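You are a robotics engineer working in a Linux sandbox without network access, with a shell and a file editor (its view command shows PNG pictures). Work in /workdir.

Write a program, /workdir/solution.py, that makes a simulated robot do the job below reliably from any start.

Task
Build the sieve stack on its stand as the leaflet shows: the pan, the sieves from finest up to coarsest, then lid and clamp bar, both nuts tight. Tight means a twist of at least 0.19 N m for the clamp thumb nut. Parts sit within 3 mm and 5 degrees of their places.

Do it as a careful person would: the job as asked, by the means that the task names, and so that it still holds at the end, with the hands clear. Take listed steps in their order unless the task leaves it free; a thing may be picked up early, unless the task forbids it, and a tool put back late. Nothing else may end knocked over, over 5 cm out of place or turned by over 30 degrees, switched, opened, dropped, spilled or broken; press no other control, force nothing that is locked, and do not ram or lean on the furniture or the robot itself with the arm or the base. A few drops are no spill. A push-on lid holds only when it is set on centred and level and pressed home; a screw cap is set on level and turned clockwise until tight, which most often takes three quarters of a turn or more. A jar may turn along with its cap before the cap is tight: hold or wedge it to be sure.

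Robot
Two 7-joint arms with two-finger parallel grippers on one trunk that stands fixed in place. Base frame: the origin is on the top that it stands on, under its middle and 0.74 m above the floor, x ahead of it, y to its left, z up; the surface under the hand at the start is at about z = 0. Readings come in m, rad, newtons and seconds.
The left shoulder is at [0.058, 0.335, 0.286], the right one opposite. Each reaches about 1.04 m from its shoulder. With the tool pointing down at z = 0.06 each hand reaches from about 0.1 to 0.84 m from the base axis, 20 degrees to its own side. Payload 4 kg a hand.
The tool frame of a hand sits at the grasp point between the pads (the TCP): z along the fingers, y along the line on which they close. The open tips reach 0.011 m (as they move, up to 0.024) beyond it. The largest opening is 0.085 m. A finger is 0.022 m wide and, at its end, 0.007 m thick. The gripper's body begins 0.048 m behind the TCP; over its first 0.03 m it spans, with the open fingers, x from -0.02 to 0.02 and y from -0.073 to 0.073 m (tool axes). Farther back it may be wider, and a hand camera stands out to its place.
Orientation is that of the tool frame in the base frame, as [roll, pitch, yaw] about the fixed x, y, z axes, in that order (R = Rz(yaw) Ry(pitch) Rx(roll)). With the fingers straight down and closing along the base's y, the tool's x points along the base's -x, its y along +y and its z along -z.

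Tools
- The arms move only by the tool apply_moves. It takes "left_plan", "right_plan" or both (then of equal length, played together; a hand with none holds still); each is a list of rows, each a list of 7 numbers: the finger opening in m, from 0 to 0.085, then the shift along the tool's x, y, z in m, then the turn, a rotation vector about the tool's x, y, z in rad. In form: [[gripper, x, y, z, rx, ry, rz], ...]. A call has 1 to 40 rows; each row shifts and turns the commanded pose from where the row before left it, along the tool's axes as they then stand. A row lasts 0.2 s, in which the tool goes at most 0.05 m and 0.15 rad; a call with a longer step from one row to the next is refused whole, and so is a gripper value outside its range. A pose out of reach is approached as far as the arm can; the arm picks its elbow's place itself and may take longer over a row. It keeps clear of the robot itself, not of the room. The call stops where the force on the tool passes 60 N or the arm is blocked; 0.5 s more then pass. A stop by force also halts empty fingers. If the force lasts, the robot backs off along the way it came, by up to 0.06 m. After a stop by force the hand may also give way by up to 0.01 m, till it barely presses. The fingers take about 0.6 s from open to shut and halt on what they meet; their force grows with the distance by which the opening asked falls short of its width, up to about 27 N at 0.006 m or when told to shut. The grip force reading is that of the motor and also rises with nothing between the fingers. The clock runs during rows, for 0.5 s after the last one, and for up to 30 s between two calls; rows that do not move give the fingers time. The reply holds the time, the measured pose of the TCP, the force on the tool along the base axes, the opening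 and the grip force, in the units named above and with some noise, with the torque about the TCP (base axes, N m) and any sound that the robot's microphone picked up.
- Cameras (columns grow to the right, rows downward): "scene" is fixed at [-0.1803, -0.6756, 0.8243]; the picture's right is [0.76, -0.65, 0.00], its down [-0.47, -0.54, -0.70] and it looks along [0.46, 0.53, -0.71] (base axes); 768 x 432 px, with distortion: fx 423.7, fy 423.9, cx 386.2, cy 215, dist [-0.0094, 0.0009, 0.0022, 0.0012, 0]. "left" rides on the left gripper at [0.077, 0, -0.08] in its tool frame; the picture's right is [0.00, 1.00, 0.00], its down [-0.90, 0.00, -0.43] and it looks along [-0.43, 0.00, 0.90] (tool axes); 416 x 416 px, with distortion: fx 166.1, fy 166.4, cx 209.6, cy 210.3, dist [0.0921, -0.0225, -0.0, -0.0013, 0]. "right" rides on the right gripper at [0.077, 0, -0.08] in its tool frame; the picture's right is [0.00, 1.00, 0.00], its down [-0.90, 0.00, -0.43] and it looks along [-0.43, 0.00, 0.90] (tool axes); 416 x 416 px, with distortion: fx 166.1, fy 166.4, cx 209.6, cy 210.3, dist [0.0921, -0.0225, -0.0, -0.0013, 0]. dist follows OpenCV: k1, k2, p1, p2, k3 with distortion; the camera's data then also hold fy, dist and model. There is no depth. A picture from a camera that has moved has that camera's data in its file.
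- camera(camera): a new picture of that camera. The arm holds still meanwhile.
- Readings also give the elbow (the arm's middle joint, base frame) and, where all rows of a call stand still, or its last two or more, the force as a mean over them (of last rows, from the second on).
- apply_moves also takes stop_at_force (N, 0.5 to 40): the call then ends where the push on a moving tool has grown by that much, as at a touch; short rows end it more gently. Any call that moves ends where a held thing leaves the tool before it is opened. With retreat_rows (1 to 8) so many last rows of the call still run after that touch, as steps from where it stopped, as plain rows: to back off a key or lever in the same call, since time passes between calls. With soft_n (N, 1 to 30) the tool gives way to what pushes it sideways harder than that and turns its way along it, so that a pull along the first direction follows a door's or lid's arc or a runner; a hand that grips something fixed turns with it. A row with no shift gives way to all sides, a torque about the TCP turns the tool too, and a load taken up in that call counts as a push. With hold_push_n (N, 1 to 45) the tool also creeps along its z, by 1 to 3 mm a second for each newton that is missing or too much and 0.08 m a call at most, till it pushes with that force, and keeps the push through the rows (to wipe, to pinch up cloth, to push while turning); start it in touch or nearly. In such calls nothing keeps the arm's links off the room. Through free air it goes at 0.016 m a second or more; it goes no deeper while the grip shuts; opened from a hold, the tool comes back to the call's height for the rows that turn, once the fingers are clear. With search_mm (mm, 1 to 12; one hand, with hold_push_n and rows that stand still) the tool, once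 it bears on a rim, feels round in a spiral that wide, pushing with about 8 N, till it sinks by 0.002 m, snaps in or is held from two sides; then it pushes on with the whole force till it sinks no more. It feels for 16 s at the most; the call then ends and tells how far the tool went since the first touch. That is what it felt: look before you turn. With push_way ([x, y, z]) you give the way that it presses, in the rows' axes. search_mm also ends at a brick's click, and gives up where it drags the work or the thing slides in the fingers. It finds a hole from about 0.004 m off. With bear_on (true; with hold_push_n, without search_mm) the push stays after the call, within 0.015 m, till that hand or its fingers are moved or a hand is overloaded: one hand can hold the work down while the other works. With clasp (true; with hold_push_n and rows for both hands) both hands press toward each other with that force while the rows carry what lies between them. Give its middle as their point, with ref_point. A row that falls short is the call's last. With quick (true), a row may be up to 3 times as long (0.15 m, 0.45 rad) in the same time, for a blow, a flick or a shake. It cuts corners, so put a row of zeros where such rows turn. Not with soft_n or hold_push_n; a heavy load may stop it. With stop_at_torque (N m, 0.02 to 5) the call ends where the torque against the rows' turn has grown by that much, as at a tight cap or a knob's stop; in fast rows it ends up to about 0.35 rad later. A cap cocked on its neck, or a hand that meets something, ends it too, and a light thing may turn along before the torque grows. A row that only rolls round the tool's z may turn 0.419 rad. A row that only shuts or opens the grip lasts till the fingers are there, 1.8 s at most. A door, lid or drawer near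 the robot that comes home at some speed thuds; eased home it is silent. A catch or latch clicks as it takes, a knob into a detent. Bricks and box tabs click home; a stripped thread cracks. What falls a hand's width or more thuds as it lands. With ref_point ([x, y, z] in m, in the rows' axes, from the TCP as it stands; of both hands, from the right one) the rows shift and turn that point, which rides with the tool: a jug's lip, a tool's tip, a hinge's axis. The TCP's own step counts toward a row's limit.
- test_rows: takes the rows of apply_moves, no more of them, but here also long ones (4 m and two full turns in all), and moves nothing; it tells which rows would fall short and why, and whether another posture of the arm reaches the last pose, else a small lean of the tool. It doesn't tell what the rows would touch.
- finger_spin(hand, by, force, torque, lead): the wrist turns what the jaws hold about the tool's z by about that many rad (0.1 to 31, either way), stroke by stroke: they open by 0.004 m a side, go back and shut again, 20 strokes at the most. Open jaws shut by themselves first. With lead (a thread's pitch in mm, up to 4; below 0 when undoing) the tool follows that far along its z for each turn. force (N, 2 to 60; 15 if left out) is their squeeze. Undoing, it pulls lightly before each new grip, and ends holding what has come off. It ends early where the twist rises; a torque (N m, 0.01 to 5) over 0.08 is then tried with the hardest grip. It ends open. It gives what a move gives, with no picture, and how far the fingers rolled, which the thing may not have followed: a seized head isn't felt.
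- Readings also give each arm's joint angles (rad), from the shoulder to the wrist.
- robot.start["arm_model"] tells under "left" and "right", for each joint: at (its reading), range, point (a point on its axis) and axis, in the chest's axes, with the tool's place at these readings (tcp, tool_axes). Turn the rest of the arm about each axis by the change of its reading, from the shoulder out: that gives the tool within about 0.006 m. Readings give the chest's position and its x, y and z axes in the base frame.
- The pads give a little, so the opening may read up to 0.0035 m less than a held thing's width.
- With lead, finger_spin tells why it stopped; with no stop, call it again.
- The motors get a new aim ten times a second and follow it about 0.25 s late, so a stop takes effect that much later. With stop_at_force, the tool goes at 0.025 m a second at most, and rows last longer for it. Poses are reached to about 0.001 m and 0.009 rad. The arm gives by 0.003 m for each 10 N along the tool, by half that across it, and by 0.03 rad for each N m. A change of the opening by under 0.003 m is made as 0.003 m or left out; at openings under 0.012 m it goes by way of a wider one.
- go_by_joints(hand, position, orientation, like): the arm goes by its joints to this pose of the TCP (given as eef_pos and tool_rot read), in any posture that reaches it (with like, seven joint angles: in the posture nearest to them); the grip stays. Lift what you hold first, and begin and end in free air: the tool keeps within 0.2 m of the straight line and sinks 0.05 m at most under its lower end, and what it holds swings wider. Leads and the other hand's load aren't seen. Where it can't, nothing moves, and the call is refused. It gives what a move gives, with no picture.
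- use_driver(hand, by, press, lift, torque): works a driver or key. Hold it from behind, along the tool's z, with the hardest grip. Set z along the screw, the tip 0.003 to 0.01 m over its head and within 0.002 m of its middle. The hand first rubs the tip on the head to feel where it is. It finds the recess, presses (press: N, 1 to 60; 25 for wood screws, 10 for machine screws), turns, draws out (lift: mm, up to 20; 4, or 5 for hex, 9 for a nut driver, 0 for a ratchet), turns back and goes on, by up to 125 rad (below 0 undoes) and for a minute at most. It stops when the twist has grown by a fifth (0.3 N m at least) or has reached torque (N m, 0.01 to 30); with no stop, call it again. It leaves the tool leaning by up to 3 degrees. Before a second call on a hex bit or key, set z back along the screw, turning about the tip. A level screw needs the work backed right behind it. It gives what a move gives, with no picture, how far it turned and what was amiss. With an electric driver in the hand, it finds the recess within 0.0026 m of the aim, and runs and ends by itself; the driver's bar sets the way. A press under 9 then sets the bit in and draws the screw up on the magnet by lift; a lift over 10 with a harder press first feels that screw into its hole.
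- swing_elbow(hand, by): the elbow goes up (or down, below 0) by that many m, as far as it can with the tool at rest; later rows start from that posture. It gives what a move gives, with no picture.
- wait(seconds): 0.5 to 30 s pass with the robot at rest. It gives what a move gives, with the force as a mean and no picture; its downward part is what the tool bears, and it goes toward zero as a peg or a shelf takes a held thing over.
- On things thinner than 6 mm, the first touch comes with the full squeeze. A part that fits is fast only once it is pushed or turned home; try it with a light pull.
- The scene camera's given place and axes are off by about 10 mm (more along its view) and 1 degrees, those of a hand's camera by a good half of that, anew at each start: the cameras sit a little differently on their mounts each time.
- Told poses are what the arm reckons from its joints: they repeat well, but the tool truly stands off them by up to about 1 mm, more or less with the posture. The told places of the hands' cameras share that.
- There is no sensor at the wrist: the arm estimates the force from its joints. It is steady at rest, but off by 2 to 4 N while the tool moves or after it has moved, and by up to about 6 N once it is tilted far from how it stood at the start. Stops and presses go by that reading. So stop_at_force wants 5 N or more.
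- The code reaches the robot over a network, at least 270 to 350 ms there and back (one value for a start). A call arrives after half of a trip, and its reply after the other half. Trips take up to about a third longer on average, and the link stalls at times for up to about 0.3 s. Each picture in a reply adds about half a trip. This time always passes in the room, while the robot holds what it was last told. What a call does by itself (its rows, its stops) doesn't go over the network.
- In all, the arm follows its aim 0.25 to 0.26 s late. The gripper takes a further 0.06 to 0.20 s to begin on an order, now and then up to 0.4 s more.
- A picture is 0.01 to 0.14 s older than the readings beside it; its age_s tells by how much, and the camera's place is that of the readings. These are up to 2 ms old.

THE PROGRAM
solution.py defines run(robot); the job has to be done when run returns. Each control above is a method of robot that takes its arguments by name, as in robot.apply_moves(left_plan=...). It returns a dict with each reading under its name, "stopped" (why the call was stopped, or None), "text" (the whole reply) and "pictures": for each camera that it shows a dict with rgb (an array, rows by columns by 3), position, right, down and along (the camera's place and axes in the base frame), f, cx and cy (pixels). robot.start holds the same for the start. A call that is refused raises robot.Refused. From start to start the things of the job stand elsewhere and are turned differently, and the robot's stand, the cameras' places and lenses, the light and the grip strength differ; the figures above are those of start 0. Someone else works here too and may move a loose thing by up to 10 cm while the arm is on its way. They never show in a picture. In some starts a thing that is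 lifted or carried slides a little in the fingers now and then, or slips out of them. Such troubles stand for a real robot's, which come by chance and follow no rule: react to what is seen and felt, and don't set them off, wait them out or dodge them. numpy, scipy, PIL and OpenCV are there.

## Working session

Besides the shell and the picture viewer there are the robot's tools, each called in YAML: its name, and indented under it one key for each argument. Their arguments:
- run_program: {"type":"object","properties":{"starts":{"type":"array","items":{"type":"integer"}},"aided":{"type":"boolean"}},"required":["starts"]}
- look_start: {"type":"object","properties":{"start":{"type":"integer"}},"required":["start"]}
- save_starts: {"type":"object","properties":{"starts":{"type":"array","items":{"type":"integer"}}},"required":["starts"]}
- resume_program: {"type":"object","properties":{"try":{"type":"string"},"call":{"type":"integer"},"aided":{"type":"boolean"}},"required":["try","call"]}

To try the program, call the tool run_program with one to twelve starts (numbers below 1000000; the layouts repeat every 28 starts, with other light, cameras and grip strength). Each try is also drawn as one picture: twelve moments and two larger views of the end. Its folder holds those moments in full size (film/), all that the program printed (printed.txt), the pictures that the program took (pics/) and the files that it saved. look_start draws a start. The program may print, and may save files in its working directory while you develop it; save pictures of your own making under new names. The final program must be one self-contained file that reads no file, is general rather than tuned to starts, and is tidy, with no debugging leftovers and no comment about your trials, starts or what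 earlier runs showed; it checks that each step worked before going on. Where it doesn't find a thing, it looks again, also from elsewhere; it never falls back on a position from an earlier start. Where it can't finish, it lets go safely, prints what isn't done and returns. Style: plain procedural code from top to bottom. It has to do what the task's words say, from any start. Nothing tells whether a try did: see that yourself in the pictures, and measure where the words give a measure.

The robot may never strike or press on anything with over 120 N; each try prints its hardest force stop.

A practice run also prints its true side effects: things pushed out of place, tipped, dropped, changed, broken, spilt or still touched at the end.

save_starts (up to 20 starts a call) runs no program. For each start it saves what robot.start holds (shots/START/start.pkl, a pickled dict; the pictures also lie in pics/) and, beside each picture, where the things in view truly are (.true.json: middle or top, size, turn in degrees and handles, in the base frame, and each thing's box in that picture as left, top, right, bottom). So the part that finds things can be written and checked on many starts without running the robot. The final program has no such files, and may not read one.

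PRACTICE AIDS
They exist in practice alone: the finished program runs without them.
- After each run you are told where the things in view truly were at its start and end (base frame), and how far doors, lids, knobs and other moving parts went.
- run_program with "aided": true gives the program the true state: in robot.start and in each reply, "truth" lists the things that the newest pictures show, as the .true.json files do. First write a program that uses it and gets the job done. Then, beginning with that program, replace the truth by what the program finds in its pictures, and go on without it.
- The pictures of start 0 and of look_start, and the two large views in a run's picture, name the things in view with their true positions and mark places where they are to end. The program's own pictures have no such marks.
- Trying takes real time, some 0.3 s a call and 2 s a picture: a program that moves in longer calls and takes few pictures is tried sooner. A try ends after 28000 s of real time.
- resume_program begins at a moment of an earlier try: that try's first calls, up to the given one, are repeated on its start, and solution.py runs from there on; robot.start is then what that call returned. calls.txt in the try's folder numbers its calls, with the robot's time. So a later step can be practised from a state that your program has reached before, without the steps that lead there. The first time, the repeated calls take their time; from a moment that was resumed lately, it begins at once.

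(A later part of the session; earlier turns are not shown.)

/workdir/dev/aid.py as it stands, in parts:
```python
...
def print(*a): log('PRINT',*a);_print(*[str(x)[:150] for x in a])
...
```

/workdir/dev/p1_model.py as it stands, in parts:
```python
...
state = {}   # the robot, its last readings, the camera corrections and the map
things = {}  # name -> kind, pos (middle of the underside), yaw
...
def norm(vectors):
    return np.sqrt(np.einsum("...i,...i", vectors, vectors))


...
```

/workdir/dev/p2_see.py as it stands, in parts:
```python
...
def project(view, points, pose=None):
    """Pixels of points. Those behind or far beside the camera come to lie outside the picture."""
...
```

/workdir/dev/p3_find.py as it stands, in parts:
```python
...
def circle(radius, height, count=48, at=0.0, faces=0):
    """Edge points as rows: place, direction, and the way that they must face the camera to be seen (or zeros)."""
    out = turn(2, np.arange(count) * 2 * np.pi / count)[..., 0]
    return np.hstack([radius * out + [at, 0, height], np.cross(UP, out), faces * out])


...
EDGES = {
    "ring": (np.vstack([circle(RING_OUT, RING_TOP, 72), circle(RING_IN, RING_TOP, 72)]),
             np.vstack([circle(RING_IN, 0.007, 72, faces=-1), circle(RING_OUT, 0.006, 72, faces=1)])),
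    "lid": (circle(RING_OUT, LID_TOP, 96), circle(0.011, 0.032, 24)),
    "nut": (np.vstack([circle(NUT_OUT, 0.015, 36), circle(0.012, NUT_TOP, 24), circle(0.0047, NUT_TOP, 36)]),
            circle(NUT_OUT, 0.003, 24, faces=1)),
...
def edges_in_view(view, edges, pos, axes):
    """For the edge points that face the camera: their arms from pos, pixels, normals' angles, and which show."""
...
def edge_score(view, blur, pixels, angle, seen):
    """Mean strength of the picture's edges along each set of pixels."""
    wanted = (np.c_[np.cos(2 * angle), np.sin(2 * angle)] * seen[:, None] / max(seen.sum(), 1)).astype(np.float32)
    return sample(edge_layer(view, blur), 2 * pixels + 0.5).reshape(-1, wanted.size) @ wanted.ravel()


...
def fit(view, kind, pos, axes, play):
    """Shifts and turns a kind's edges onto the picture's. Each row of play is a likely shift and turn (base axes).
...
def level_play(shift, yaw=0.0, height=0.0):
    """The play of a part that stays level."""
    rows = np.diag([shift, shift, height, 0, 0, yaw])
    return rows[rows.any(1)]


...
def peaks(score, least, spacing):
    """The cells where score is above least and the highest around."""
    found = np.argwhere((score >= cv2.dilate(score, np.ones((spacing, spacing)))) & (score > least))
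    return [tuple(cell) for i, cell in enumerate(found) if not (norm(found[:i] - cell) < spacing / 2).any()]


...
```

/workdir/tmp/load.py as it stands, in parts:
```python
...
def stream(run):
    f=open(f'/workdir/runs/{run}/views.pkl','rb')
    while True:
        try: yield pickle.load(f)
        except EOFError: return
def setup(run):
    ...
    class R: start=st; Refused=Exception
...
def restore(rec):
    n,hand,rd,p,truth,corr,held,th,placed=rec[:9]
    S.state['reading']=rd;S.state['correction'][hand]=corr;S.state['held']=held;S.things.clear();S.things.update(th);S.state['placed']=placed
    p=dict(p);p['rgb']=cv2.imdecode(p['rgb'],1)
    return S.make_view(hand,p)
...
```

run_program:
  starts: [30,31,32,34,36,40,42,45]
  aided: true

```text
start 30: the program ran to its end; ended at 1611 s after 750 calls; force stops 0; side effects: none; picture: runs/018_start30/film.png
truly, at the start (base frame, m): sieve stand middle [0.406, -0.004, 0.117], turned -85.0 degrees; receiver pan middle [0.452, -0.507, 0.014], turned 173.0 degrees; small test sieve middle [0.196, 0.171, 0.014], turned -96.0 degrees; small test sieve middle [0.41, -0.342, 0.014], turned -109.0 degrees; small test sieve middle [0.234, 0.332, 0.014], turned -108.0 degrees; small test sieve middle [0.209, -0.242, 0.014], turned -167.0 degrees; small test sieve middle [0.53, 0.37, 0.014], turned -31.0 degrees; small test sieve middle [0.233, -0.405, 0.014], turned 141.0 degrees; small test sieve middle [0.4, 0.219, 0.014], turned -90.0 degrees; small test sieve middle [0.433, -0.194, 0.014], turned -84.0 degrees; sieve lid middle [0.241, 0.487, 0.016], turned 115.0 degrees; clamp bar middle [0.26, -0.028, 0.006], turned -87.0 degrees; clamp thumb nut middle [0.193, -0.006, 0.008],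 turned 57.0 degrees; clamp thumb nut middle [0.141, 0.01, 0.008], turned -175.0 degrees; leaflet middle [0.628, -0.203, 0.133], turned -90.0 degrees
truly, at the end (base frame, m): sieve stand middle [0.406, -0.004, 0.117], turned -85.0 degrees; receiver pan middle [0.405, -0.004, 0.027], turned -159.0 degrees; small test sieve middle [0.406, -0.004, 0.047], turned -84.0 degrees; small test sieve middle [0.405, -0.003, 0.067], turned -33.0 degrees; small test sieve middle [0.405, -0.003, 0.087], turned 164.0 degrees; small test sieve middle [0.405, -0.004, 0.107], turned -63.0 degrees; small test sieve middle [0.405, -0.003, 0.127], turned -36.0 degrees; small test sieve middle [0.406, -0.003, 0.147], turned -29.0 degrees; small test sieve middle [0.405, -0.002, 0.167], turned -28.0 degrees; small test sieve middle [0.405, -0.004, 0.187], turned -118.0 degrees; sieve lid middle [0.405, -0.003, 0.209], turned 80.0 degrees; clamp bar middle [0.405, -0.003, 0.208], turned -84.0 degrees; clamp thumb nut middle [0.414, -0.091, 0.222], turned -69.0 degrees; clamp thumb nut middle [0.397, 0.084, 0.222], turned 39.0 degrees
the green slipped out of the fingers; trying again
The stack is built and both nuts are tight.

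start 31: the program ran to its end; ended at 1652 s after 973 calls; force stops 0; side effects: none; picture: runs/018_start31/film.png
truly, at the start (base frame, m): sieve stand middle [0.396, -0.018, 0.117], turned -93.0 degrees; receiver pan middle [0.422, -0.479, 0.014], turned 162.0 degrees; small test sieve middle [0.189, 0.154, 0.014], turned -121.0 degrees; small test sieve middle [0.381, -0.33, 0.014], turned -84.0 degrees; small test sieve middle [0.174, 0.496, 0.014], turned -66.0 degrees; small test sieve middle [0.153, -0.147, 0.014], turned 93.0 degrees; small test sieve middle [0.351, 0.31, 0.014], turned -93.0 degrees; small test sieve middle [0.185, -0.354, 0.014], turned -2.0 degrees; small test sieve middle [0.365, 0.173, 0.014], turned -89.0 degrees; small test sieve middle [0.39, -0.198, 0.014], turned -90.0 degrees; sieve lid middle [0.355, 0.474, 0.016], turned 80.0 degrees; clamp bar middle [0.269, -0.044, 0.006], turned -98.0 degrees; clamp thumb nut middle [0.169, 0.311, 0.008], turned -66.0 degrees; clamp thumb nut middle [0.113, -0.032, 0.008], turned -135.0 degrees; leaflet middle [0.659, -0.277, 0.133], turned -85.0 degrees
truly, at the end (base frame, m): sieve stand middle [0.396, -0.018, 0.117], turned -93.0 degrees; receiver pan middle [0.396, -0.018, 0.027], turned -105.0 degrees; small test sieve middle [0.397, -0.017, 0.047], turned -114.0 degrees; small test sieve middle [0.396, -0.018, 0.067], turned -69.0 degrees; small test sieve middle [0.396, -0.017, 0.087], turned -88.0 degrees; small test sieve middle [0.397, -0.017, 0.107], turned 38.0 degrees; small test sieve middle [0.396, -0.018, 0.127], turned -92.0 degrees; small test sieve middle [0.396, -0.017, 0.147], turned -55.0 degrees; small test sieve middle [0.396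, -0.018, 0.167], turned -99.0 degrees; small test sieve middle [0.396, -0.018, 0.187], turned -41.0 degrees; sieve lid middle [0.396, -0.018, 0.21], turned 65.0 degrees; clamp bar middle [0.396, -0.018, 0.209], turned -93.0 degrees; clamp thumb nut middle [0.34, -0.156, 0.008], turned -4.0 degrees; clamp thumb nut middle [0.4, 0.07, 0.23], turned -138.0 degrees
the pan slipped out of the fingers; trying again
the blue slipped out of the fingers; trying again
the second nut slipped out of the fingers; trying again
the second nut doesn't show where it should in the fingers; trying again
the second nut doesn't show where it should in the fingers; trying again
the second nut doesn't show where it should in the fingers; trying again
the second nut found nothing to rest on; trying again
the second nut found nothing to rest on; trying again
the fingers shut to 0.0000 m on the second nut; trying again
the fingers shut to 0.0000 m on the second nut; trying again
the second nut sticks on its rod; trying again
Stopped: the fingers shut to 0.0000 m on the second nut. Not done: second nut, tightening the nuts.

start 32: the program ran to its end; ended at 1636 s after 734 calls; force stops 0; side effects: none; picture: runs/018_start32/film.png
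truly, at the start (base frame, m): sieve stand middle [0.417, -0.003, 0.117], turned -91.0 degrees; receiver pan middle [0.165, -0.492, 0.014], turned -128.0 degrees; small test sieve middle [0.115, 0.097, 0.014], turned 8.0 degrees; small test sieve middle [0.402, -0.376, 0.014], turned -55.0 degrees; small test sieve middle [0.177, 0.316, 0.014], turned 93.0 degrees; small test sieve middle [0.255, -0.192, 0.014], turned -92.0 degrees; small test sieve middle [0.427, 0.383, 0.014], turned 41.0 degrees; small test sieve middle [0.21, -0.338, 0.014], turned -92.0 degrees; small test sieve middle [0.44, 0.186, 0.014], turned -104.0 degrees; small test sieve middle [0.433, -0.202, 0.014], turned -87.0 degrees; sieve lid middle [0.216, 0.501, 0.016], turned 41.0 degrees; clamp bar middle [0.252, -0.008, 0.006], turned -95.0 degrees; clamp thumb nut middle [0.104, -0.118, 0.008], turned 168.0 degrees; clamp thumb nut middle [0.341, 0.224, 0.008], turned 77.0 degrees; leaflet middle [0.644, -0.263, 0.133], turned -99.0 degrees
truly, at the end (base frame, m): sieve stand middle [0.417, -0.003, 0.117], turned -91.0 degrees; receiver pan middle [0.418, -0.003, 0.027], turned -134.0 degrees; small test sieve middle [0.418, -0.003, 0.047], turned 10.0 degrees; small test sieve middle [0.417, -0.003, 0.067], turned 45.0 degrees; small test sieve middle [0.417, -0.003, 0.087], turned 97.0 degrees; small test sieve middle [0.417, -0.002, 0.107], turned -120.0 degrees; small test sieve middle [0.417, -0.002, 0.127], turned 94.0 degrees; small test sieve middle [0.416, -0.002, 0.147], turned 135.0 degrees; small test sieve middle [0.416, -0.002, 0.167], turned -98.0 degrees; small test sieve middle [0.417, -0.002, 0.187], turned 10.0 degrees; sieve lid middle [0.417, -0.002, 0.209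], turned -4.0 degrees; clamp bar middle [0.417, -0.002, 0.208], turned -90.0 degrees; clamp thumb nut middle [0.418, 0.085, 0.222], turned -88.0 degrees; clamp thumb nut middle [0.416, -0.091, 0.222], turned -57.0 degrees
The stack is built and both nuts are tight.

start 34: the program ran to its end; ended at 1756 s after 828 calls; force stops 0; side effects: none; picture: runs/018_start34/film.png
truly, at the start (base frame, m): sieve stand middle [0.417, -0.008, 0.117], turned -84.0 degrees; receiver pan middle [0.247, -0.503, 0.014], turned 37.0 degrees; small test sieve middle [0.25, 0.178, 0.014], turned -90.0 degrees; small test sieve middle [0.43, -0.403, 0.014], turned -115.0 degrees; small test sieve middle [0.236, 0.329, 0.014], turned -101.0 degrees; small test sieve middle [0.106, -0.118, 0.014], turned 13.0 degrees; small test sieve middle [0.47, 0.311, 0.014], turned -84.0 degrees; small test sieve middle [0.26, -0.327, 0.014], turned 157.0 degrees; small test sieve middle [0.39, 0.178, 0.014], turned -90.0 degrees; small test sieve middle [0.417, -0.238, 0.014], turned -108.0 degrees; sieve lid middle [0.324, 0.491, 0.016], turned -138.0 degrees; clamp bar middle [0.284, 0.002, 0.006], turned -85.0 degrees; clamp thumb nut middle [0.178, 0.038, 0.008], turned 63.0 degrees; leaflet middle [0.668, -0.281, 0.133], turned -95.0 degrees
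truly, at the end (base frame, m): sieve stand middle [0.417, -0.008, 0.117], turned -84.0 degrees; receiver pan middle [0.418, -0.008, 0.027], turned 65.0 degrees; small test sieve middle [0.417, -0.008, 0.047], turned -141.0 degrees; small test sieve middle [0.417, -0.008, 0.067], turned -9.0 degrees; small test sieve middle [0.417, -0.008, 0.087], turned -77.0 degrees; small test sieve middle [0.418, -0.008, 0.107], turned 165.0 degrees; small test sieve middle [0.418, -0.007, 0.127], turned 18.0 degrees; small test sieve middle [0.417, -0.007, 0.147], turned 125.0 degrees; small test sieve middle [0.417, -0.008, 0.167], turned -105.0 degrees; small test sieve middle [0.417, -0.008, 0.187], turned -50.0 degrees; sieve lid middle [0.418, -0.008, 0.209], turned -147.0 degrees; clamp bar middle [0.417, -0.008, 0.208], turned 96.0 degrees; clamp thumb nut middle [0.408, 0.079, 0.222], turned -27.0 degrees; clamp thumb nut middle [0.427, -0.096, 0.222], turned 103.0 degrees
the lid doesn't sit right; trying again
the second nut sticks on its rod; trying again
The stack is built and both nuts are tight.

start 36: the program ran to its end; ended at 1630 s after 762 calls; force stops 0; side effects: none; picture: runs/018_start36/film.png
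truly, at the start (base frame, m): sieve stand middle [0.416, -0.022, 0.117], turned -90.0 degrees; receiver pan middle [0.418, -0.478, 0.014], turned 95.0 degrees; small test sieve middle [0.228, 0.164, 0.014], turned -97.0 degrees; small test sieve middle [0.407, -0.331, 0.014], turned -100.0 degrees; small test sieve middle [0.282, 0.333, 0.014], turned -6.0 degrees; small test sieve middle [0.221, -0.192, 0.014], turned -171.0 degrees; small test sieve middle [0.451, 0.369, 0.014], turned -131.0 degrees; small test sieve middle [0.252, -0.39, 0.014], turned -89.0 degrees; small test sieve middle [0.405, 0.192, 0.014], turned -91.0 degrees; small test sieve middle [0.39, -0.198, 0.014], turned -90.0 degrees; sieve lid middle [0.272, 0.484, 0.016], turned -168.0 degrees; clamp bar middle [0.191, -0.041, 0.006], turned 22.0 degrees; clamp thumb nut middle [0.196, 0.045, 0.008], turned -175.0 degrees; clamp thumb nut middle [0.12, -0.157, 0.008], turned -120.0 degrees; leaflet middle [0.64, -0.252, 0.133], turned -92.0 degrees
truly, at the end (base frame, m): sieve stand middle [0.416, -0.022, 0.117], turned -90.0 degrees; receiver pan middle [0.416, -0.022, 0.027], turned -168.0 degrees; small test sieve middle [0.416, -0.021, 0.047], turned -67.0 degrees; small test sieve middle [0.416, -0.022, 0.067], turned -60.0 degrees; small test sieve middle [0.417, -0.022, 0.087], turned -38.0 degrees; small test sieve middle [0.416, -0.021, 0.107], turned -39.0 degrees; small test sieve middle [0.416, -0.022, 0.127], turned -77.0 degrees; small test sieve middle [0.416, -0.021, 0.147], turned -135.0 degrees; small test sieve middle [0.416, -0.021, 0.167], turned -45.0 degrees; small test sieve middle [0.416, -0.022, 0.187], turned -10.0 degrees; sieve lid middle [0.416, -0.021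, 0.209], turned 163.0 degrees; clamp bar middle [0.416, -0.021, 0.208], turned 91.0 degrees; clamp thumb nut middle [0.415, 0.066, 0.222], turned -25.0 degrees; clamp thumb nut middle [0.416, -0.11, 0.222], turned 57.0 degrees
The stack is built and both nuts are tight.

start 40: the program ran to its end; ended at 1557 s after 698 calls; force stops 0; side effects: none; picture: runs/018_start40/film.png
truly, at the start (base frame, m): sieve stand middle [0.407, -0.009, 0.117], turned -93.0 degrees; receiver pan middle [0.177, -0.5, 0.014], turned -156.0 degrees; small test sieve middle [0.131, 0.138, 0.014], turned 166.0 degrees; small test sieve middle [0.419, -0.354, 0.014], turned -111.0 degrees; small test sieve middle [0.195, 0.305, 0.014], turned -92.0 degrees; small test sieve middle [0.071, -0.181, 0.014], turned 87.0 degrees; small test sieve middle [0.468, 0.442, 0.014], turned 116.0 degrees; small test sieve middle [0.27, -0.35, 0.014], turned -92.0 degrees; small test sieve middle [0.479, 0.209, 0.014], turned -98.0 degrees; small test sieve middle [0.403, -0.206, 0.014], turned -84.0 degrees; sieve lid middle [0.2, 0.46, 0.016], turned 129.0 degrees; clamp bar middle [0.27, -0.063, 0.006], turned -80.0 degrees; clamp thumb nut middle [0.275, 0.2, 0.008], turned -58.0 degrees; clamp thumb nut middle [0.17, -0.313, 0.008], turned -147.0 degrees; leaflet middle [0.65, -0.2, 0.133], turned -82.0 degrees
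truly, at the end (base frame, m): sieve stand middle [0.407, -0.009, 0.117], turned -93.0 degrees; small test sieve middle [0.408, -0.008, 0.187], turned 11.0 degrees; sieve lid middle [0.408, -0.008, 0.209], turned 66.0 degrees; clamp bar middle [0.407, -0.008, 0.208], turned -93.0 degrees; clamp thumb nut middle [0.412, 0.079, 0.222], turned 117.0 degrees; clamp thumb nut middle [0.403, -0.097, 0.222], turned 63.0 degrees
The stack is built and both nuts are tight.

start 42: the program ran to its end; ended at 1808 s after 833 calls; force stops 0; side effects: none; picture: runs/018_start42/film.png
truly, at the start (base frame, m): sieve stand middle [0.45, 0.222, 0.117], turned 2.0 degrees; receiver pan middle [0.416, -0.336, 0.014], turned -2.0 degrees; small test sieve middle [0.238, 0.297, 0.014], turned -178.0 degrees; small test sieve middle [0.42, -0.172, 0.014], turned 174.0 degrees; small test sieve middle [0.137, 0.563, 0.014], turned -108.0 degrees; small test sieve middle [0.244, 0.017, 0.014], turned -106.0 degrees; small test sieve middle [0.5, 0.546, 0.014], turned -76.0 degrees; small test sieve middle [0.262, -0.175, 0.014], turned -121.0 degrees; small test sieve middle [0.376, 0.367, 0.014], turned -92.0 degrees; small test sieve middle [0.467, 0.071, 0.014], turned -93.0 degrees; sieve lid middle [0.284, 0.662, 0.016], turned -3.0 degrees; clamp bar middle [0.111, -0.039, 0.006], turned 77.0 degrees; clamp thumb nut middle [0.265, 0.157, 0.008], turned -33.0 degrees; clamp thumb nut middle [0.176, 0.148, 0.008], turned 146.0 degrees; leaflet middle [0.643, -0.129, 0.133], turned -92.0 degrees
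truly, at the end (base frame, m): sieve stand middle [0.45, 0.222, 0.117], turned 2.0 degrees; receiver pan middle [0.45, 0.223, 0.027], turned -159.0 degrees; small test sieve middle [0.451, 0.223, 0.047], turned 96.0 degrees; small test sieve middle [0.451, 0.224, 0.067], turned -179.0 degrees; small test sieve middle [0.451, 0.223, 0.087], turned 176.0 degrees; small test sieve middle [0.45, 0.223, 0.107], turned -175.0 degrees; small test sieve middle [0.45, 0.222, 0.127], turned 30.0 degrees; small test sieve middle [0.45, 0.222, 0.147], turned -58.0 degrees; small test sieve middle [0.45, 0.222, 0.167], turned -71.0 degrees; small test sieve middle [0.45, 0.222, 0.187], turned -70.0 degrees; sieve lid middle [0.45, 0.222, 0.209], turned -72.0 degrees; clamp bar middle [0.45, 0.222, 0.208], turned -177.0 degrees; clamp thumb nut middle [0.362, 0.218, 0.222], turned -145.0 degrees; clamp thumb nut middle [0.538, 0.225, 0.222], turned 117.0 degrees
the bar isn't where it was seen; trying again
The stack is built and both nuts are tight.

start 45: the program ran to its end; ended at 1613 s after 730 calls; force stops 0; side effects: none; picture: runs/018_start45/film.png
truly, at the start (base frame, m): sieve stand middle [0.397, -0.059, 0.117], turned -94.0 degrees; receiver pan middle [0.171, -0.556, 0.014], turned -56.0 degrees; small test sieve middle [0.238, 0.166, 0.014], turned 58.0 degrees; small test sieve middle [0.443, -0.405, 0.014], turned -85.0 degrees; small test sieve middle [0.198, 0.345, 0.014], turned -84.0 degrees; small test sieve middle [0.091, -0.197, 0.014], turned -9.0 degrees; small test sieve middle [0.529, 0.276, 0.014], turned 151.0 degrees; small test sieve middle [0.257, -0.371, 0.014], turned -93.0 degrees; small test sieve middle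 [0.395, 0.126, 0.014], turned -89.0 degrees; small test sieve middle [0.412, -0.253, 0.014], turned -107.0 degrees; sieve lid middle [0.417, 0.449, 0.016], turned 156.0 degrees; clamp bar middle [0.262, -0.041, 0.006], turned -83.0 degrees; clamp thumb nut middle [0.14, 0.027, 0.008], turned -109.0 degrees; clamp thumb nut middle [0.239, -0.183, 0.008], turned -67.0 degrees; leaflet middle [0.66, -0.34, 0.133], turned -97.0 degrees
truly, at the end (base frame, m): sieve stand middle [0.397, -0.059, 0.117], turned -94.0 degrees; receiver pan middle [0.398, -0.059, 0.027], turned -37.0 degrees; small test sieve middle [0.397, -0.059, 0.047], turned 73.0 degrees; small test sieve middle [0.397, -0.059, 0.067], turned -17.0 degrees; small test sieve middle [0.397, -0.058, 0.087], turned -69.0 degrees; small test sieve middle [0.397, -0.059, 0.107], turned -110.0 degrees; small test sieve middle [0.398, -0.058, 0.127], turned -102.0 degrees; small test sieve middle [0.398, -0.059, 0.147], turned -149.0 degrees; small test sieve middle [0.397, -0.059, 0.167], turned -115.0 degrees; small test sieve middle [0.397, -0.059, 0.187], turned -57.0 degrees; sieve lid middle [0.397, -0.059, 0.209], turned 136.0 degrees; clamp bar middle [0.397, -0.059, 0.208], turned -94.0 degrees; clamp thumb nut middle [0.404, 0.029, 0.222], turned 72.0 degrees
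the lid doesn't sit right; trying again
The stack is built and both nuts are tight.
```

```bash
cd /workdir && awk '/DONE first nut/{f=1} f' runs/018_start31/log.txt | grep -v -E "touch$|RAISED" | cut -c1-175 | awk '/grip m/{if(g++>0) next} !/grip m/{g=0} 1' | head -130
```

```text
 1060.9 #614 install DONE first nut cpu 1.2
 1065.3 #617    fit track nut d [ 1.6 -1.5  0. ] r [0. 0. 0.] m 0.93 seen 1.00 err [ 0.4 -0.4  0. ] tilt 0
 1068.5 #619    fit track nut d [-0.2 -0.   0. ] r [0. 0. 0.] m 0.85 seen 1.00 err [ 0.3 -0.4  0. ] tilt 0
 1073.7 #623    fit take_hold nut d [-1.1  0.6  0. ] r [0. 0. 0.] m 0.81 seen 0.74 err [-0.6  0.7 -0. ] tilt 0
 1073.7 #623    grip m 0.81 err [-0.6  0.7 -0. ] tilt 0
 1076.0 #624     apply_moves STOP stopped in row 3 (right hand): the held thing left the tool; the commanded pose is now the measured one []
 1076.0 #624 PRINT the second nut slipped out of the fingers; trying again
 1087.3 #629 find_again second nut [0.2178 0.4007 0.    ] cpu 0.5
 1092.1 #632    fit track nut d [ 0.8 -0.4  0. ] r [0. 0. 0.] m 0.91 seen 1.00 
 1095.4 #634    fit track nut d [-0.   0.1  0. ] r [0. 0. 0.] m 0.85 seen 1.00 
 1101.0 #638    fit take_hold nut d [-0.  0.  0.] r [0. 0. 0.] m 0.56 seen 0.75 err [-0.5  0.4  0. ] tilt 180
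 1101.0 #638    grip m 0.56 err [-0.5  0.4  0. ] tilt 180
 1103.2 #639 pick_up second nut right hold 0 lean 0.2 w 0.0264 off [-0.0028 -0.      0.0293] q [ 1.32  1.14 -0.    0.62 -0.11  1.21  0.55] cpu 0.2
 1109.9 #643    fit find_top bar d [0.  0.3 0. ] r [0.    0.    0.002] m 0.79 seen 0.80 err [0.5 0.7 1. ] tilt 0
 1112.1 #645    fit find_rod rod d [-1.8 -0.4  0. ] r [0. 0. 0.] m 0.83 seen 1.00 err [-0.6  0.2  0. ] tilt 0
 1114.3 #647    grip m 0.49 err [ 0.8  0.9 -0. ] tilt 180
 1116.0 #649 PRINT the second nut doesn't show where it should in the fingers; trying again
 1128.3 #654    grip m 0.64 err [ 0.   0.3 -0.3] tilt 180
 1131.3 #655 lower False at [ 0.3804 -0.1994  0.0299] - aim [ 0.4  0.6 -0.1] F [-3.5  1.2  1.7] cpu 0.0
 1134.8 #656 lower True at [ 0.3799 -0.2004 -0.0001] - aim [-0.1 -0.4  7.9] F [-2.2 -0.2  1.1] cpu 0.0
 1137.7 #658 put_back  cpu 0.2
 1142.4 #661 find_again second nut [ 0.3803 -0.1988  0.    ] cpu 0.5
 1155.1 #665    fit track nut d [ 0.8 -2.1  0. ] r [0. 0. 0.] m 0.94 seen 1.00 
 1158.4 #667    fit track nut d [ 0.3 -0.3  0. ] r [0. 0. 0.] m 0.80 seen 1.00 
 1164.0 #671    fit take_hold nut d [-1.1  1.9  0. ] r [0. 0. 0.] m 0.67 seen 0.73 err [0.7 1.  0. ] tilt 180
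 1164.0 #671    grip m 0.67 err [0.7 1.  0. ] tilt 180
 1166.0 #672 pick_up second nut right hold 0 lean 0.0 w 0.0268 off [-0.0021  0.      0.0277] q [ 0.39  0.42 -0.    2.13  0.    0.58 -1.44] cpu 0.2
 1172.7 #675    fit find_top bar d [ 0.  -0.1  0. ] r [ 0.     0.    -0.001] m 0.66 seen 0.97 err [0.5 0.6 1. ] tilt 0
 1175.1 #677    fit find_rod rod d [-1.8 -0.5  0. ] r [0. 0. 0.] m 0.79 seen 1.00 err [-0.7  0.1  0. ] tilt 0
 1177.5 #679    grip m 0.49 err [-0.6  0.4 -0.5] tilt 179
 1179.2 #681 line_up [-0.17 -0.29  0.21] [ 0.0021 -0.0002  0.0036] F [-2.7  2.1 -0.3] cpu 0.1
 1181.9 #682 lower True at [ 0.3921 -0.1057  0.2337] - aim [-0.4 -0.4  6.7] F [-3.1  1.4  1.8] cpu 0.0
 1181.9 #683    grip m 0.48 err [-0.3 -0.7 -0. ] tilt 180
 1183.7 #685 line_up [-0.05 -0.37  0.02] [ 0.0016 -0.0003  0.0039] F [-2.4  0.6 -0.2] cpu 0.1
 1186.4 #686 lower True at [ 0.3921 -0.1059  0.2337] - aim [-0.4 -0.6  6.7] F [-2.6  0.5  1.1] cpu 0.0
 1186.4 #687    grip m 0.47 err [-0.4  0.2 -0.3] tilt 179
 1190.1 #691 line_up [-0.13  0.31 -0.11] [ 0.0021 -0.0007 -0.0049] F [-1.8  0.3  0.5] cpu 0.2
 1192.7 #692 lower True at [ 0.3937 -0.1056  0.2337] - aim [ 0.2 -0.3  6.7] F [-2.3 -0.5  2.3] cpu 0.0
 1192.7 #693    grip m 0.48 err [-1.1 -0.5 -0.3] tilt 179
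 1199.7 #701 line_up [-0.36 -0.05 -0.2 ] [ 0.003  -0.0014  0.0007] F [-0.9  1.1  0.2] cpu 0.4
 1202.3 #702 lower True at [ 0.3927 -0.1039  0.2338] - aim [-0.4  0.5  6.8] F [-1.2  0.2  1.8] cpu 0.0
 1202.3 #703    grip m 0.47 err [-0.8  0.2 -0.2] tilt 179
 1205.9 #707 line_up [ 0.22 -0.2   0.5 ] [ 0.0032 -0.0013  0.0004] F [-1.7  0.7 -0.5] cpu 0.2
 1208.6 #708 lower True at [ 0.392  -0.105   0.2335] - aim [-0.  -0.5  6.5] F [-2.4  1.3  1.3] cpu 0.0
 1208.6 #709    grip m 0.48 err [-0.7 -0.6 -0.6] tilt 179
 1210.4 #711 PRINT the second nut doesn't show where it should in the fingers; trying again
 1219.7 #715 SLID second nut [ 0.7 -0.6  3.1] [0.058 0.212 0.   ] m 0.60 0.84 err [ 0.5  1.3 -3.2] tilt 179
 1222.8 #716 lower False at [ 0.3791 -0.199   0.0295] - aim [-0.9  1.  -0.5] F [-0.5  1.   0.6] cpu 0.0
 1226.2 #717 lower True at [ 0.38   -0.2004 -0.001 ] - aim [ 0.  -0.4  7. ] F [-2.   0.8  0.5] cpu 0.0
 1229.0 #719 put_back  cpu 0.2
 1232.9 #721 find_again second nut [ 0.382 -0.201  0.   ] cpu 0.5
 1241.1 #725    fit track nut d [-0.7 -1.9  0. ] r [0. 0. 0.] m 0.95 seen 1.00 
 1244.4 #727    fit track nut d [-0.2  0.   0. ] r [0. 0. 0.] m 0.84 seen 1.00 
 1249.8 #731    fit take_hold nut d [-0.8  1.4  0. ] r [0. 0. 0.] m 0.65 seen 0.73 err [0.6 1.3 0. ] tilt 179
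 1249.8 #731    grip m 0.65 err [0.6 1.3 0. ] tilt 179
 1251.9 #732 pick_up second nut right hold 0 lean 0.0 w 0.0264 off [-0.0022 -0.      0.0281] q [ 0.38  0.43  0.    2.13 -0.    0.58 -1.43] cpu 0.2
 1258.5 #735    fit find_top bar d [ 0.1 -0.1  0. ] r [0.    0.    0.001] m 0.65 seen 0.97 err [0.6 0.5 1. ] tilt 0
 1260.7 #737    fit find_rod rod d [-1.8 -0.2  0. ] r [0. 0. 0.] m 0.85 seen 1.00 err [-0.5  0.3  0. ] tilt 0
 1263.0 #739    grip m 0.50 err [-0.7 -0.1 -1. ] tilt 179
 1264.8 #741 line_up [ 0.03 -0.25  0.16] [-0.0004 -0.0051 -0.0013] F [-1.6  1.8  0.6] cpu 0.1
 1267.7 #742 lower True at [ 0.3924 -0.1057  0.2335] - aim [-0.3 -0.3  6.5] F [-1.3  1.5  0.5] cpu 0.0
 1267.7 #743    grip m 0.49 err [-0.  -0.5 -0.5] tilt 179
 1269.6 #745 line_up [-0.14 -0.21  0.29] [-0.0008  0.0021 -0.0009] F [-1.5  0.8 -0.7] cpu 0.1
 1272.3 #746 lower True at [ 0.3924 -0.1057  0.2337] - aim [-0.3 -0.2  6.7] F [-1.8 -0.3  0.1] cpu 0.0
 1272.3 #747    grip m 0.52 err [-0.5 -0.4 -0.4] tilt 179
 1275.8 #751 line_up [-0.36 -0.26 -0.15] [ 0.0033 -0.002  -0.0025] F [-0.9  0.1 -1.1] cpu 0.2
 1278.3 #752 lower True at [ 0.3932 -0.106   0.2337] - aim [-0.5 -0.5  6.7] F [-1.7 -0.3  1.2] cpu 0.0
 1278.3 #753    grip m 0.51 err [-0.4 -0.8 -0.5] tilt 179
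 1285.2 #761 line_up [ 0.1  -0.82 -0.06] [-0.0009 -0.0057 -0.0063] F [-2.   0.9 -0.5] cpu 0.4
 1287.9 #762 lower True at [ 0.3928 -0.1052  0.2335] - aim [-0.4 -0.7  6.5] F [-2.8  0.8  0.3] cpu 0.0
 1287.9 #763    grip m 0.48 err [-0.9 -0.1 -0.6] tilt 179
 1289.8 #765 PRINT the second nut doesn't show where it should in the fingers; trying again
 1299.0 #769 SLID second nut [ 0.9 -0.6  2.9] [0.057 0.222 0.   ] m 0.61 0.86 err [ 0.2  1.6 -3.7] tilt 179
 1302.1 #770 lower False at [ 0.3798 -0.2     0.0298] - aim [-0.2  0.  -0.2] F [-1.8  0.8 -0.8] cpu 0.0
 1305.4 #771 lower True at [ 0.3802 -0.1998 -0.0008] - aim [0.2 0.2 7.2] F [-1.9  1.7  0.3] cpu 0.0
 1308.4 #773 put_back  cpu 0.2
 1315.1 #776 find_again second nut [ 0.3822 -0.2001  0.    ] cpu 0.5
 1326.1 #781    fit track nut d [-0.5 -2.3  0. ] r [0. 0. 0.] m 0.94 seen 1.00 
 1329.4 #783    fit track nut d [-0.5  0.1  0. ] r [0. 0. 0.] m 0.82 seen 1.00 
 1334.8 #787    fit take_hold nut d [-0.5  0.8  0. ] r [0. 0. 0.] m 0.63 seen 0.73 err [0.6 1.1 0. ] tilt 180
 1334.8 #787    grip m 0.63 err [0.6 1.1 0. ] tilt 180
 1337.1 #788 pick_up second nut right hold 0 lean 0.0 w 0.0264 off [-0.0009 -0.      0.028 ] q [ 0.38  0.43  0.    2.13  0.    0.59 -1.43] cpu 0.3
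 1343.7 #792    fit find_top bar d [0.1 0.2 0. ] r [ 0.     0.    -0.003] m 0.77 seen 0.78 err [0.7 0.7 1. ] tilt 0
 1346.1 #794    fit find_rod rod d [ 0.5 -0.1  0. ] r [0. 0. 0.] m 0.49 seen 1.00 err [1.6 0.6 0. ] tilt 0
 1348.3 #796    grip m 0.58 err [ 0.2  0.8 -0.2] tilt 180
 1355.1 #804 line_up [ 0.46  0.66 -0.28] [-0.0065 -0.004   0.0016] F [-2.1  0.5  0.8] cpu 0.4
 1357.7 #805 lower True at [ 0.3919 -0.105   0.2335] - aim [-0.7  0.2  6.5] F [-2.7 -0.5  0. ] cpu 0.0
 1357.7 #806    grip m 0.61 err [ 0.4  0.8 -0.3] tilt 180
 1359.6 #808 line_up [-0.08  0.17 -0.6 ] [-0.001   0.0029  0.0015] F [-1.8  0.6 -1.6] cpu 0.1
 1362.2 #809 lower True at [ 0.3915 -0.1053  0.2333] - aim [-1.  -0.   6.3] F [-2.5 -0.5 -1. ] cpu 0.0
 1362.2 #810    grip m 0.61 err [0.3 0.9 0.1] tilt 180
 1367.6 #816 line_up [ 0.26  0.16 -0.14] [ 0.0046 -0.0022  0.0015] F [-3.   0.  -0.1] cpu 0.3
 1370.1 #817 lower True at [ 0.3935 -0.105   0.2339] - aim [-0.1  0.2  6.9] F [-2.4 -0.7  1.2] cpu 0.0
 1370.1 #818    grip m 0.61 err [-0.   1.   0.1] tilt 180
 1373.6 #822 line_up [ 0.1  -0.18 -0.25] [-0.0028  0.004   0.0012] F [-2.3 -0.9 -1.2] cpu 0.2
 1376.2 #823 lower True at [ 0.3931 -0.1043  0.2338] - aim [0.1 0.  6.8] F [-2.4 -1.3  0.7] cpu 0.0
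 1376.2 #824    grip m 0.61 err [0.3 0.7 0. ] tilt 180
 1382.8 #832 line_up [-0.35  0.98 -0.2 ] [-0.0027  0.0048  0.0005] F [-1.6  1.5 -0.5] cpu 0.3
 1385.6 #833 lower False at [ 0.3917 -0.1052  0.2263] - aim [-0.3 -0.9 -0.7] F [-2.1  2.1 -0.3] cpu 0.0
 1385.6 #834    grip m 0.58 err [ 0.2  0.5 -0.4] tilt 180
 1388.4 #835 lower False at [ 0.3915 -0.1055  0.2146] - aim [-0.7 -0.1  0.6] F [-1.   1.3  1. ] cpu 0.0
 1388.4 #835 PRINT the second nut found nothing to rest on; trying again
 1394.0 #839 SLID second nut [ 0.7 -0.5  2.7] [ 0.043  0.194 -0.001] m 0.60 0.82 err [ 0.4  1.9 -3.5] tilt 180
 1397.1 #840 lower False at [ 0.3794 -0.1995  0.0299] - aim [-0.6  0.5 -0.1] F [-1.6  0.   0.5] cpu 0.0
 1400.6 #841 lower True at [ 0.3794 -0.2005 -0.0009] - aim [-0.6 -0.5  7.1] F [-2.9 -0.2 -0.1] cpu 0.0
 1403.6 #843 put_back  cpu 0.2
 1414.3 #847 find_again second nut [ 0.3804 -0.2     0.    ] cpu 0.5
 1428.2 #852    fit track nut d [ 0.2 -2.1  0. ] r [0. 0. 0.] m 0.94 seen 1.00 
 1431.5 #854    fit track nut d [-0.3  0.1  0. ] r [0. 0. 0.] m 0.81 seen 1.00 
 1436.4 #858    fit take_hold nut d [-0.6  1.   0. ] r [0. 0. 0.] m 0.63 seen 0.72 err [-0.   1.1  0. ] tilt 180
 1436.4 #858    grip m 0.63 err [-0.   1.1  0. ] tilt 180
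 1438.5 #859 pick_up second nut right hold 0 lean 0.0 w 0.0264 off [-0.0019  0.      0.0284] q [ 0.39  0.42 -0.    2.14  0.    0.58 -1.43] cpu 0.2
 1445.1 #862    fit find_top bar d [-0.1 -0.1  0. ] r [0.    0.    0.001] m 0.65 seen 0.97 err [0.5 0.6 1. ] tilt 0
 1447.3 #864    fit find_rod rod d [-1.4 -0.4  0. ] r [0. 0. 0.] m 0.83 seen 1.00 err [-0.3  0.1  0. ] tilt 0
 1449.5 #866    grip m 0.52 err [-0.4 -0.3  0.1] tilt 180
 1454.7 #872 line_up [-0.39  0.01  0.08] [-0.0048  0.0002  0.0015] F [-1.9  1.4  0.1] cpu 0.3
 1457.7 #873 lower False at [ 0.3907 -0.1055  0.2271] - aim [-0.4  0.2  0.1] F [-1.7  0.8 -0.2] cpu 0.0
 1457.7 #874    grip m 0.52 err [-0.1 -0.4 -0. ] tilt 179
 1460.5 #875 lower False at [ 0.3906 -0.1055  0.2146] - aim [-0.3 -0.1  0.6] F [-2.4 -0.5  2.7] cpu 0.0
 1460.5 #875 PRINT the second nut found nothing to rest on; trying again
 1469.3 #879 SLID second nut [ 1.  -0.5  3. ] [ 0.047  0.23  -0.002] m 0.58 0.83 err [ 0.2  1.6 -2.8] tilt 180
 1472.3 #880 lower False at [ 0.38   -0.1997  0.0301] - aim [-0.   0.3  0.1] F [-3.   0.1  0.7] cpu 0.0
 1475.8 #881 lower True at [ 0.3794 -0.2008 -0.0006] - aim [-0.6 -0.8  7.4] F [-3.4  0.5  0.3] cpu 0.0
 1478.5 #883 put_back  cpu 0.2
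 1495.1 #889 find_again second nut [ 0.382  -0.2012  0.    ] cpu 1.1
 1504.2 #894    fit track nut d [-0.3 -2.2  0. ] r [0. 0. 0.] m 0.70 seen 1.00 
 1504.2 #894    fit track nut d [-3.   2.1 -6.5] r [-0.084 -0.055  0.   ] m 0.78 seen 1.00 
 1507.4 #896    fit track nut d [ 3.2 -5.   0. ] r [0. 0. 0.] m 0.55 seen 1.00 
 1507.4 #896    fit track nut d [-0.4  0.6 -4.4] r [0.069 0.053 0.002] m 0.60 seen 1.00 
 1513.1 #899 PRINT the fingers shut to 0.0000 m on the second nut; trying again
```

```bash
cd /workdir && grep -B16 -A3 "RAISED the second nut sticks" runs/018_start34/log.txt | cut -c1-175; grep -B1 -h "RAISED the lid doesn't sit" runs/018_start*/log.txt | cut -c1-175
```

```text
 1083.1 #641    fit find_rod rod d [-1.5  0.5  0. ] r [0. 0. 0.] m 0.82 seen 1.00 err [-0.9  0.2  0. ] tilt 0
 1085.5 #643    grip m 0.68 err [-0.6 -0.6 -0.3] tilt 0
 1087.2 #645    grip m 0.64 err [-1.1 -0.6  0.2] tilt 0
 1088.9 #647    grip m 0.64 err [-1.3 -0.3 -0. ] tilt 0
 1090.5 #649    grip m 0.64 err [-1.2 -0.1 -0.1] tilt 0
 1090.5 #649 line_up [-0.06 -0.31 -0.09] [ 0.0035 -0.0022  0.0018] F [-0.2 -1.8  0. ] cpu 0.2
 1093.3 #650    touch
 1093.3 #650 lower True at [ 0.4277 -0.096   0.2341] - aim [ 0.9 -0.2  7.1] F [-0.9 -1.1  1.2] cpu 0.0
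 1093.3 #651    grip m 0.64 err [-0.9 -0.   0.2] tilt 0
 1094.9 #653    grip m 0.63 err [-0.9 -0.1  0.4] tilt 0
 1094.9 #653 line_up [ 0.18 -0.34 -0.59] [-0.0034  0.0041  0.0018] F [-0.4 -0.8  0. ] cpu 0.1
 1097.5 #654 lower False at [ 0.4263 -0.0958  0.2283] - aim [-0.5 -0.   1.3] F [-1.9 -2.2  3.5] cpu 0.0
 1097.5 #655    grip m 0.63 err [-1.2 -1.   0.4] tilt 1
 1099.6 #656    touch
 1099.6 #656 lower True at [ 0.4264 -0.0958  0.2283] - aim [ 0.6  0.2 14.3] F [ 0.3 -0.1  1.8] cpu 0.0
 1099.6 #657    grip m 0.63 err [-1.  -0.8  0.2] tilt 1
 1099.6 #657 install RAISED the second nut sticks on its rod
 1099.6 #657 PRINT the second nut sticks on its rod; trying again
 1113.3 #662    grip m 0.83 err [-0.6  0.9  0. ] tilt 1
 1116.5 #663 lower False at [ 0.5009 -0.1604  0.0304] - aim [ 0.9 -0.4  0.4] F [-0.2 -0.8  1.6] cpu 0.0
  870.0 #496    fit check_seat lid d [-0.   0.9 -0.2] r [-0.045  0.013 -0.017] m 0.92 seen 0.73 err [ 0.1  0.7 -0.2] tilt 0
  870.0 #496 install RAISED the lid doesn't sit right
--
  843.3 #476    fit check_seat lid d [ 0.4 -0.4 -0.6] r [-0.024  0.032  0.007] m 0.90 seen 0.73 err [ 0.4 -0.4 -0.6] tilt 0
  843.3 #476 install RAISED the lid doesn't sit right
```

```bash
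cd /workdir/tmp && cat > c5.py <<'E'
from load import *
run=sys.argv[1];name=sys.argv[2];calls=[int(a) for a in sys.argv[3:]]
setup(run);ims=[]
for rec in stream(run):
    if rec[0] in calls:
        v=restore(rec);h=S.state['held'];pos,R=v['tool']
        p=pos+R@h['offset'] if h else S.things[name]['pos'] if name in S.things else np.array([.2178,.4007,0])
        x,y=S.project(v,p[None]+[0,0,.008])[0].astype(int)
        im=cv2.copyMakeBorder(v['rgb'][...,::-1].astype(np.uint8),40,40,40,40,0)[y:y+80,x:x+80]
        im=cv2.resize(im,None,fx=5,fy=5,interpolation=cv2.INTER_CUBIC);cv2.putText(im,str(rec[0]),(5,20),0,.6,(0,0,255),2);ims.append(im)
while len(ims)%4: ims.append(ims[0]*0)
cv2.imwrite('o.png',np.vstack([np.hstack(ims[i:i+4]) for i in range(0,len(ims),4)]))
E
python c5.py 018_start31 "second nut" 617 619 623 629 632 634 638 647 665 667 671 715; sed -n 622,630p ../runs/018_start31/calls.txt
```

```text
622 1073.7 s apply_moves
623 1074.1 s camera
624 1076.0 s apply_moves
625 1077.5 s apply_moves
626 1078.5 s apply_moves
627 1082.9 s go_by_joints
628 1087.3 s go_by_joints
629 1087.7 s camera
630 1089.5 s apply_moves
```

View /workdir/tmp/o.png

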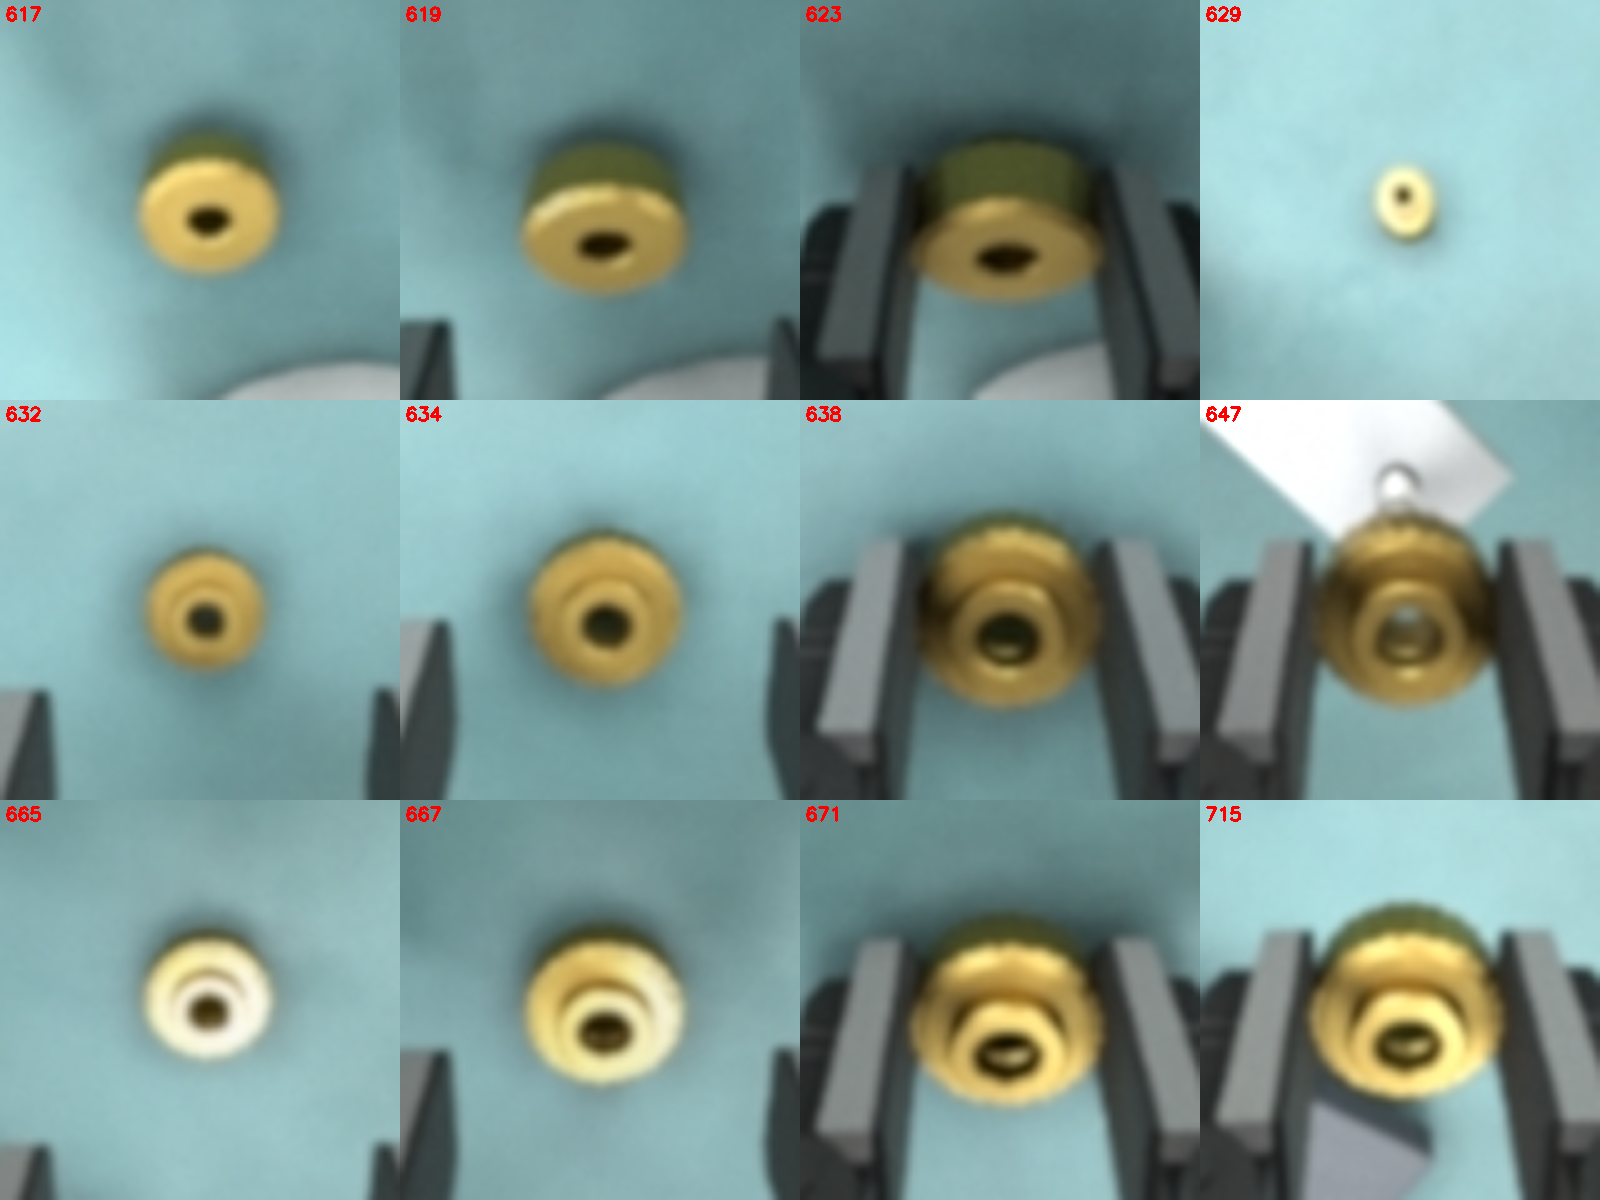

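```bash
cd /workdir/tmp && cat > c6.py <<'E'
from load import *
run='018_start31';setup(run)
rs=np.arange(.003,.0145,.00025);zs=np.arange(-.002,.019,.0005);acc={0:[],1:[]}
for rec in stream(run):
    if rec[0]<585 or rec[0]>890: continue
    v=restore(rec);h=S.state['held'];pos,R=v['tool']
    if h and h['kind']=='nut': p=pos+R@h['offset']
    elif 'second nut' in S.things and rec[0]>615 and S.norm(S.things['second nut']['pos']-pos)<.07: p=S.things['second nut']['pos']
    else: continue
    if len(acc[int(rec[0]>625)])>40 or (h and rec[0] not in(623,638,671,731,787,858) and rec[0]>625): continue
    # centre on the hole at the top
    S.EDGES['hole']=(S.circle(.0045,.016,36),np.zeros((0,9)))
    p,_,m,_=S.fit(v,'hole',p*[1,1,0]+[0,0,p[2] if h else 0],np.eye(3),S.level_play(.001))
    M=np.zeros((len(zs),len(rs)))
    for i,z in enumerate(zs):
        for j,r in enumerate(rs):
            _,px,an,seen=S.edges_in_view(v,S.circle(r,z,48),p,np.eye(3));M[i,j]=S.edge_score(v,0,px,an,seen)[0]
    acc[int(rec[0]>625)].append(M)
ims=[]
for k in acc:
    M=np.mean(acc[k],0);print(k,len(acc[k]),[(round(rs[j]*1e3,2),round(zs[i]*1e3,1),round(M[i,j],2)) for i,j in S.peaks(M.astype(np.float32),.3*M.max(),5)])
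E
python c6.py 2>&1 | sed 's/np.float64//g'; grep -n "def \|^[A-Z]" ../dev/p5_task.py | head -70 | tail -45
```

```text
0 11 [((12.0), (4.0), (0.56)), ((6.5), (7.5), (0.56)), ((14.25), (7.5), (0.76)), ((9.75), (11.5), (0.76)), ((13.25), (15.0), (0.92)), ((4.0), (16.0), (1.63)), ((11.5), (16.5), (0.64)), ((7.0), (18.5), (0.53))]
1 10 [((14.25), (4.0), (0.63)), ((13.25), (10.0), (1.24)), ((8.0), (11.0), (0.78)), ((6.25), (13.0), (1.21)), ((10.25), (15.0), (0.72)), ((4.25), (16.0), (1.85))]
22:def check_identity(view, name):
31:def follow_grip(view):
51:def check_grip(view):
56:def come_over(way, kind):
65:def take_hold(name, way):
95:def pick_up(name, way):
110:def level_pose(way, pos):
120:def held_place():
126:def carry(way):
132:def line_up(way, pos):
144:def lower(way, pos, step=0.002, force=6):
149:def touch_down(way, pos, force=6):
157:def let_go():
165:def withdraw():
174:def free_spots(kind):
183:def resting_ways(hand, name, spot):
188:def set_down(way):
200:def put_back():
211:def hand_over(name, picks, puts):
228:def look_down_on(way, point, height):
241:def move_stand(pos, yaw):
249:def search_stand(view):
263:def find_top(way):
278:def find_rod(way, rod, play):
284:def measure_stand(way):
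294:def check_seat(hand, name, seat):
307:SEARCH = np.vstack([np.zeros(3), np.zeros(3), circle(1, 0, 6)[:, :3], circle(1.8, 0, 8)[:, :3]])
310:def centre_and_let_go(way):
318:def seat_round(name, way):
339:def centre_lid(way):
354:def thread_on(way, aim, step, depth):
370:def seat_bar(way):
381:def seat_nut(name, way):
395:def install(name):
419:def lies_on_stack(name):
433:def free_hands(kind):
445:def recover(name, try_stack):
454:def stack_up():
473:def over_nut(name):
490:def turn_nut(name, angle, torque, squeeze, lowest):
507:def screw_down(name, tighten):
529:def clamp():
539:def begin(robot):
553:def get_bearings():
565:def run(robot):
```

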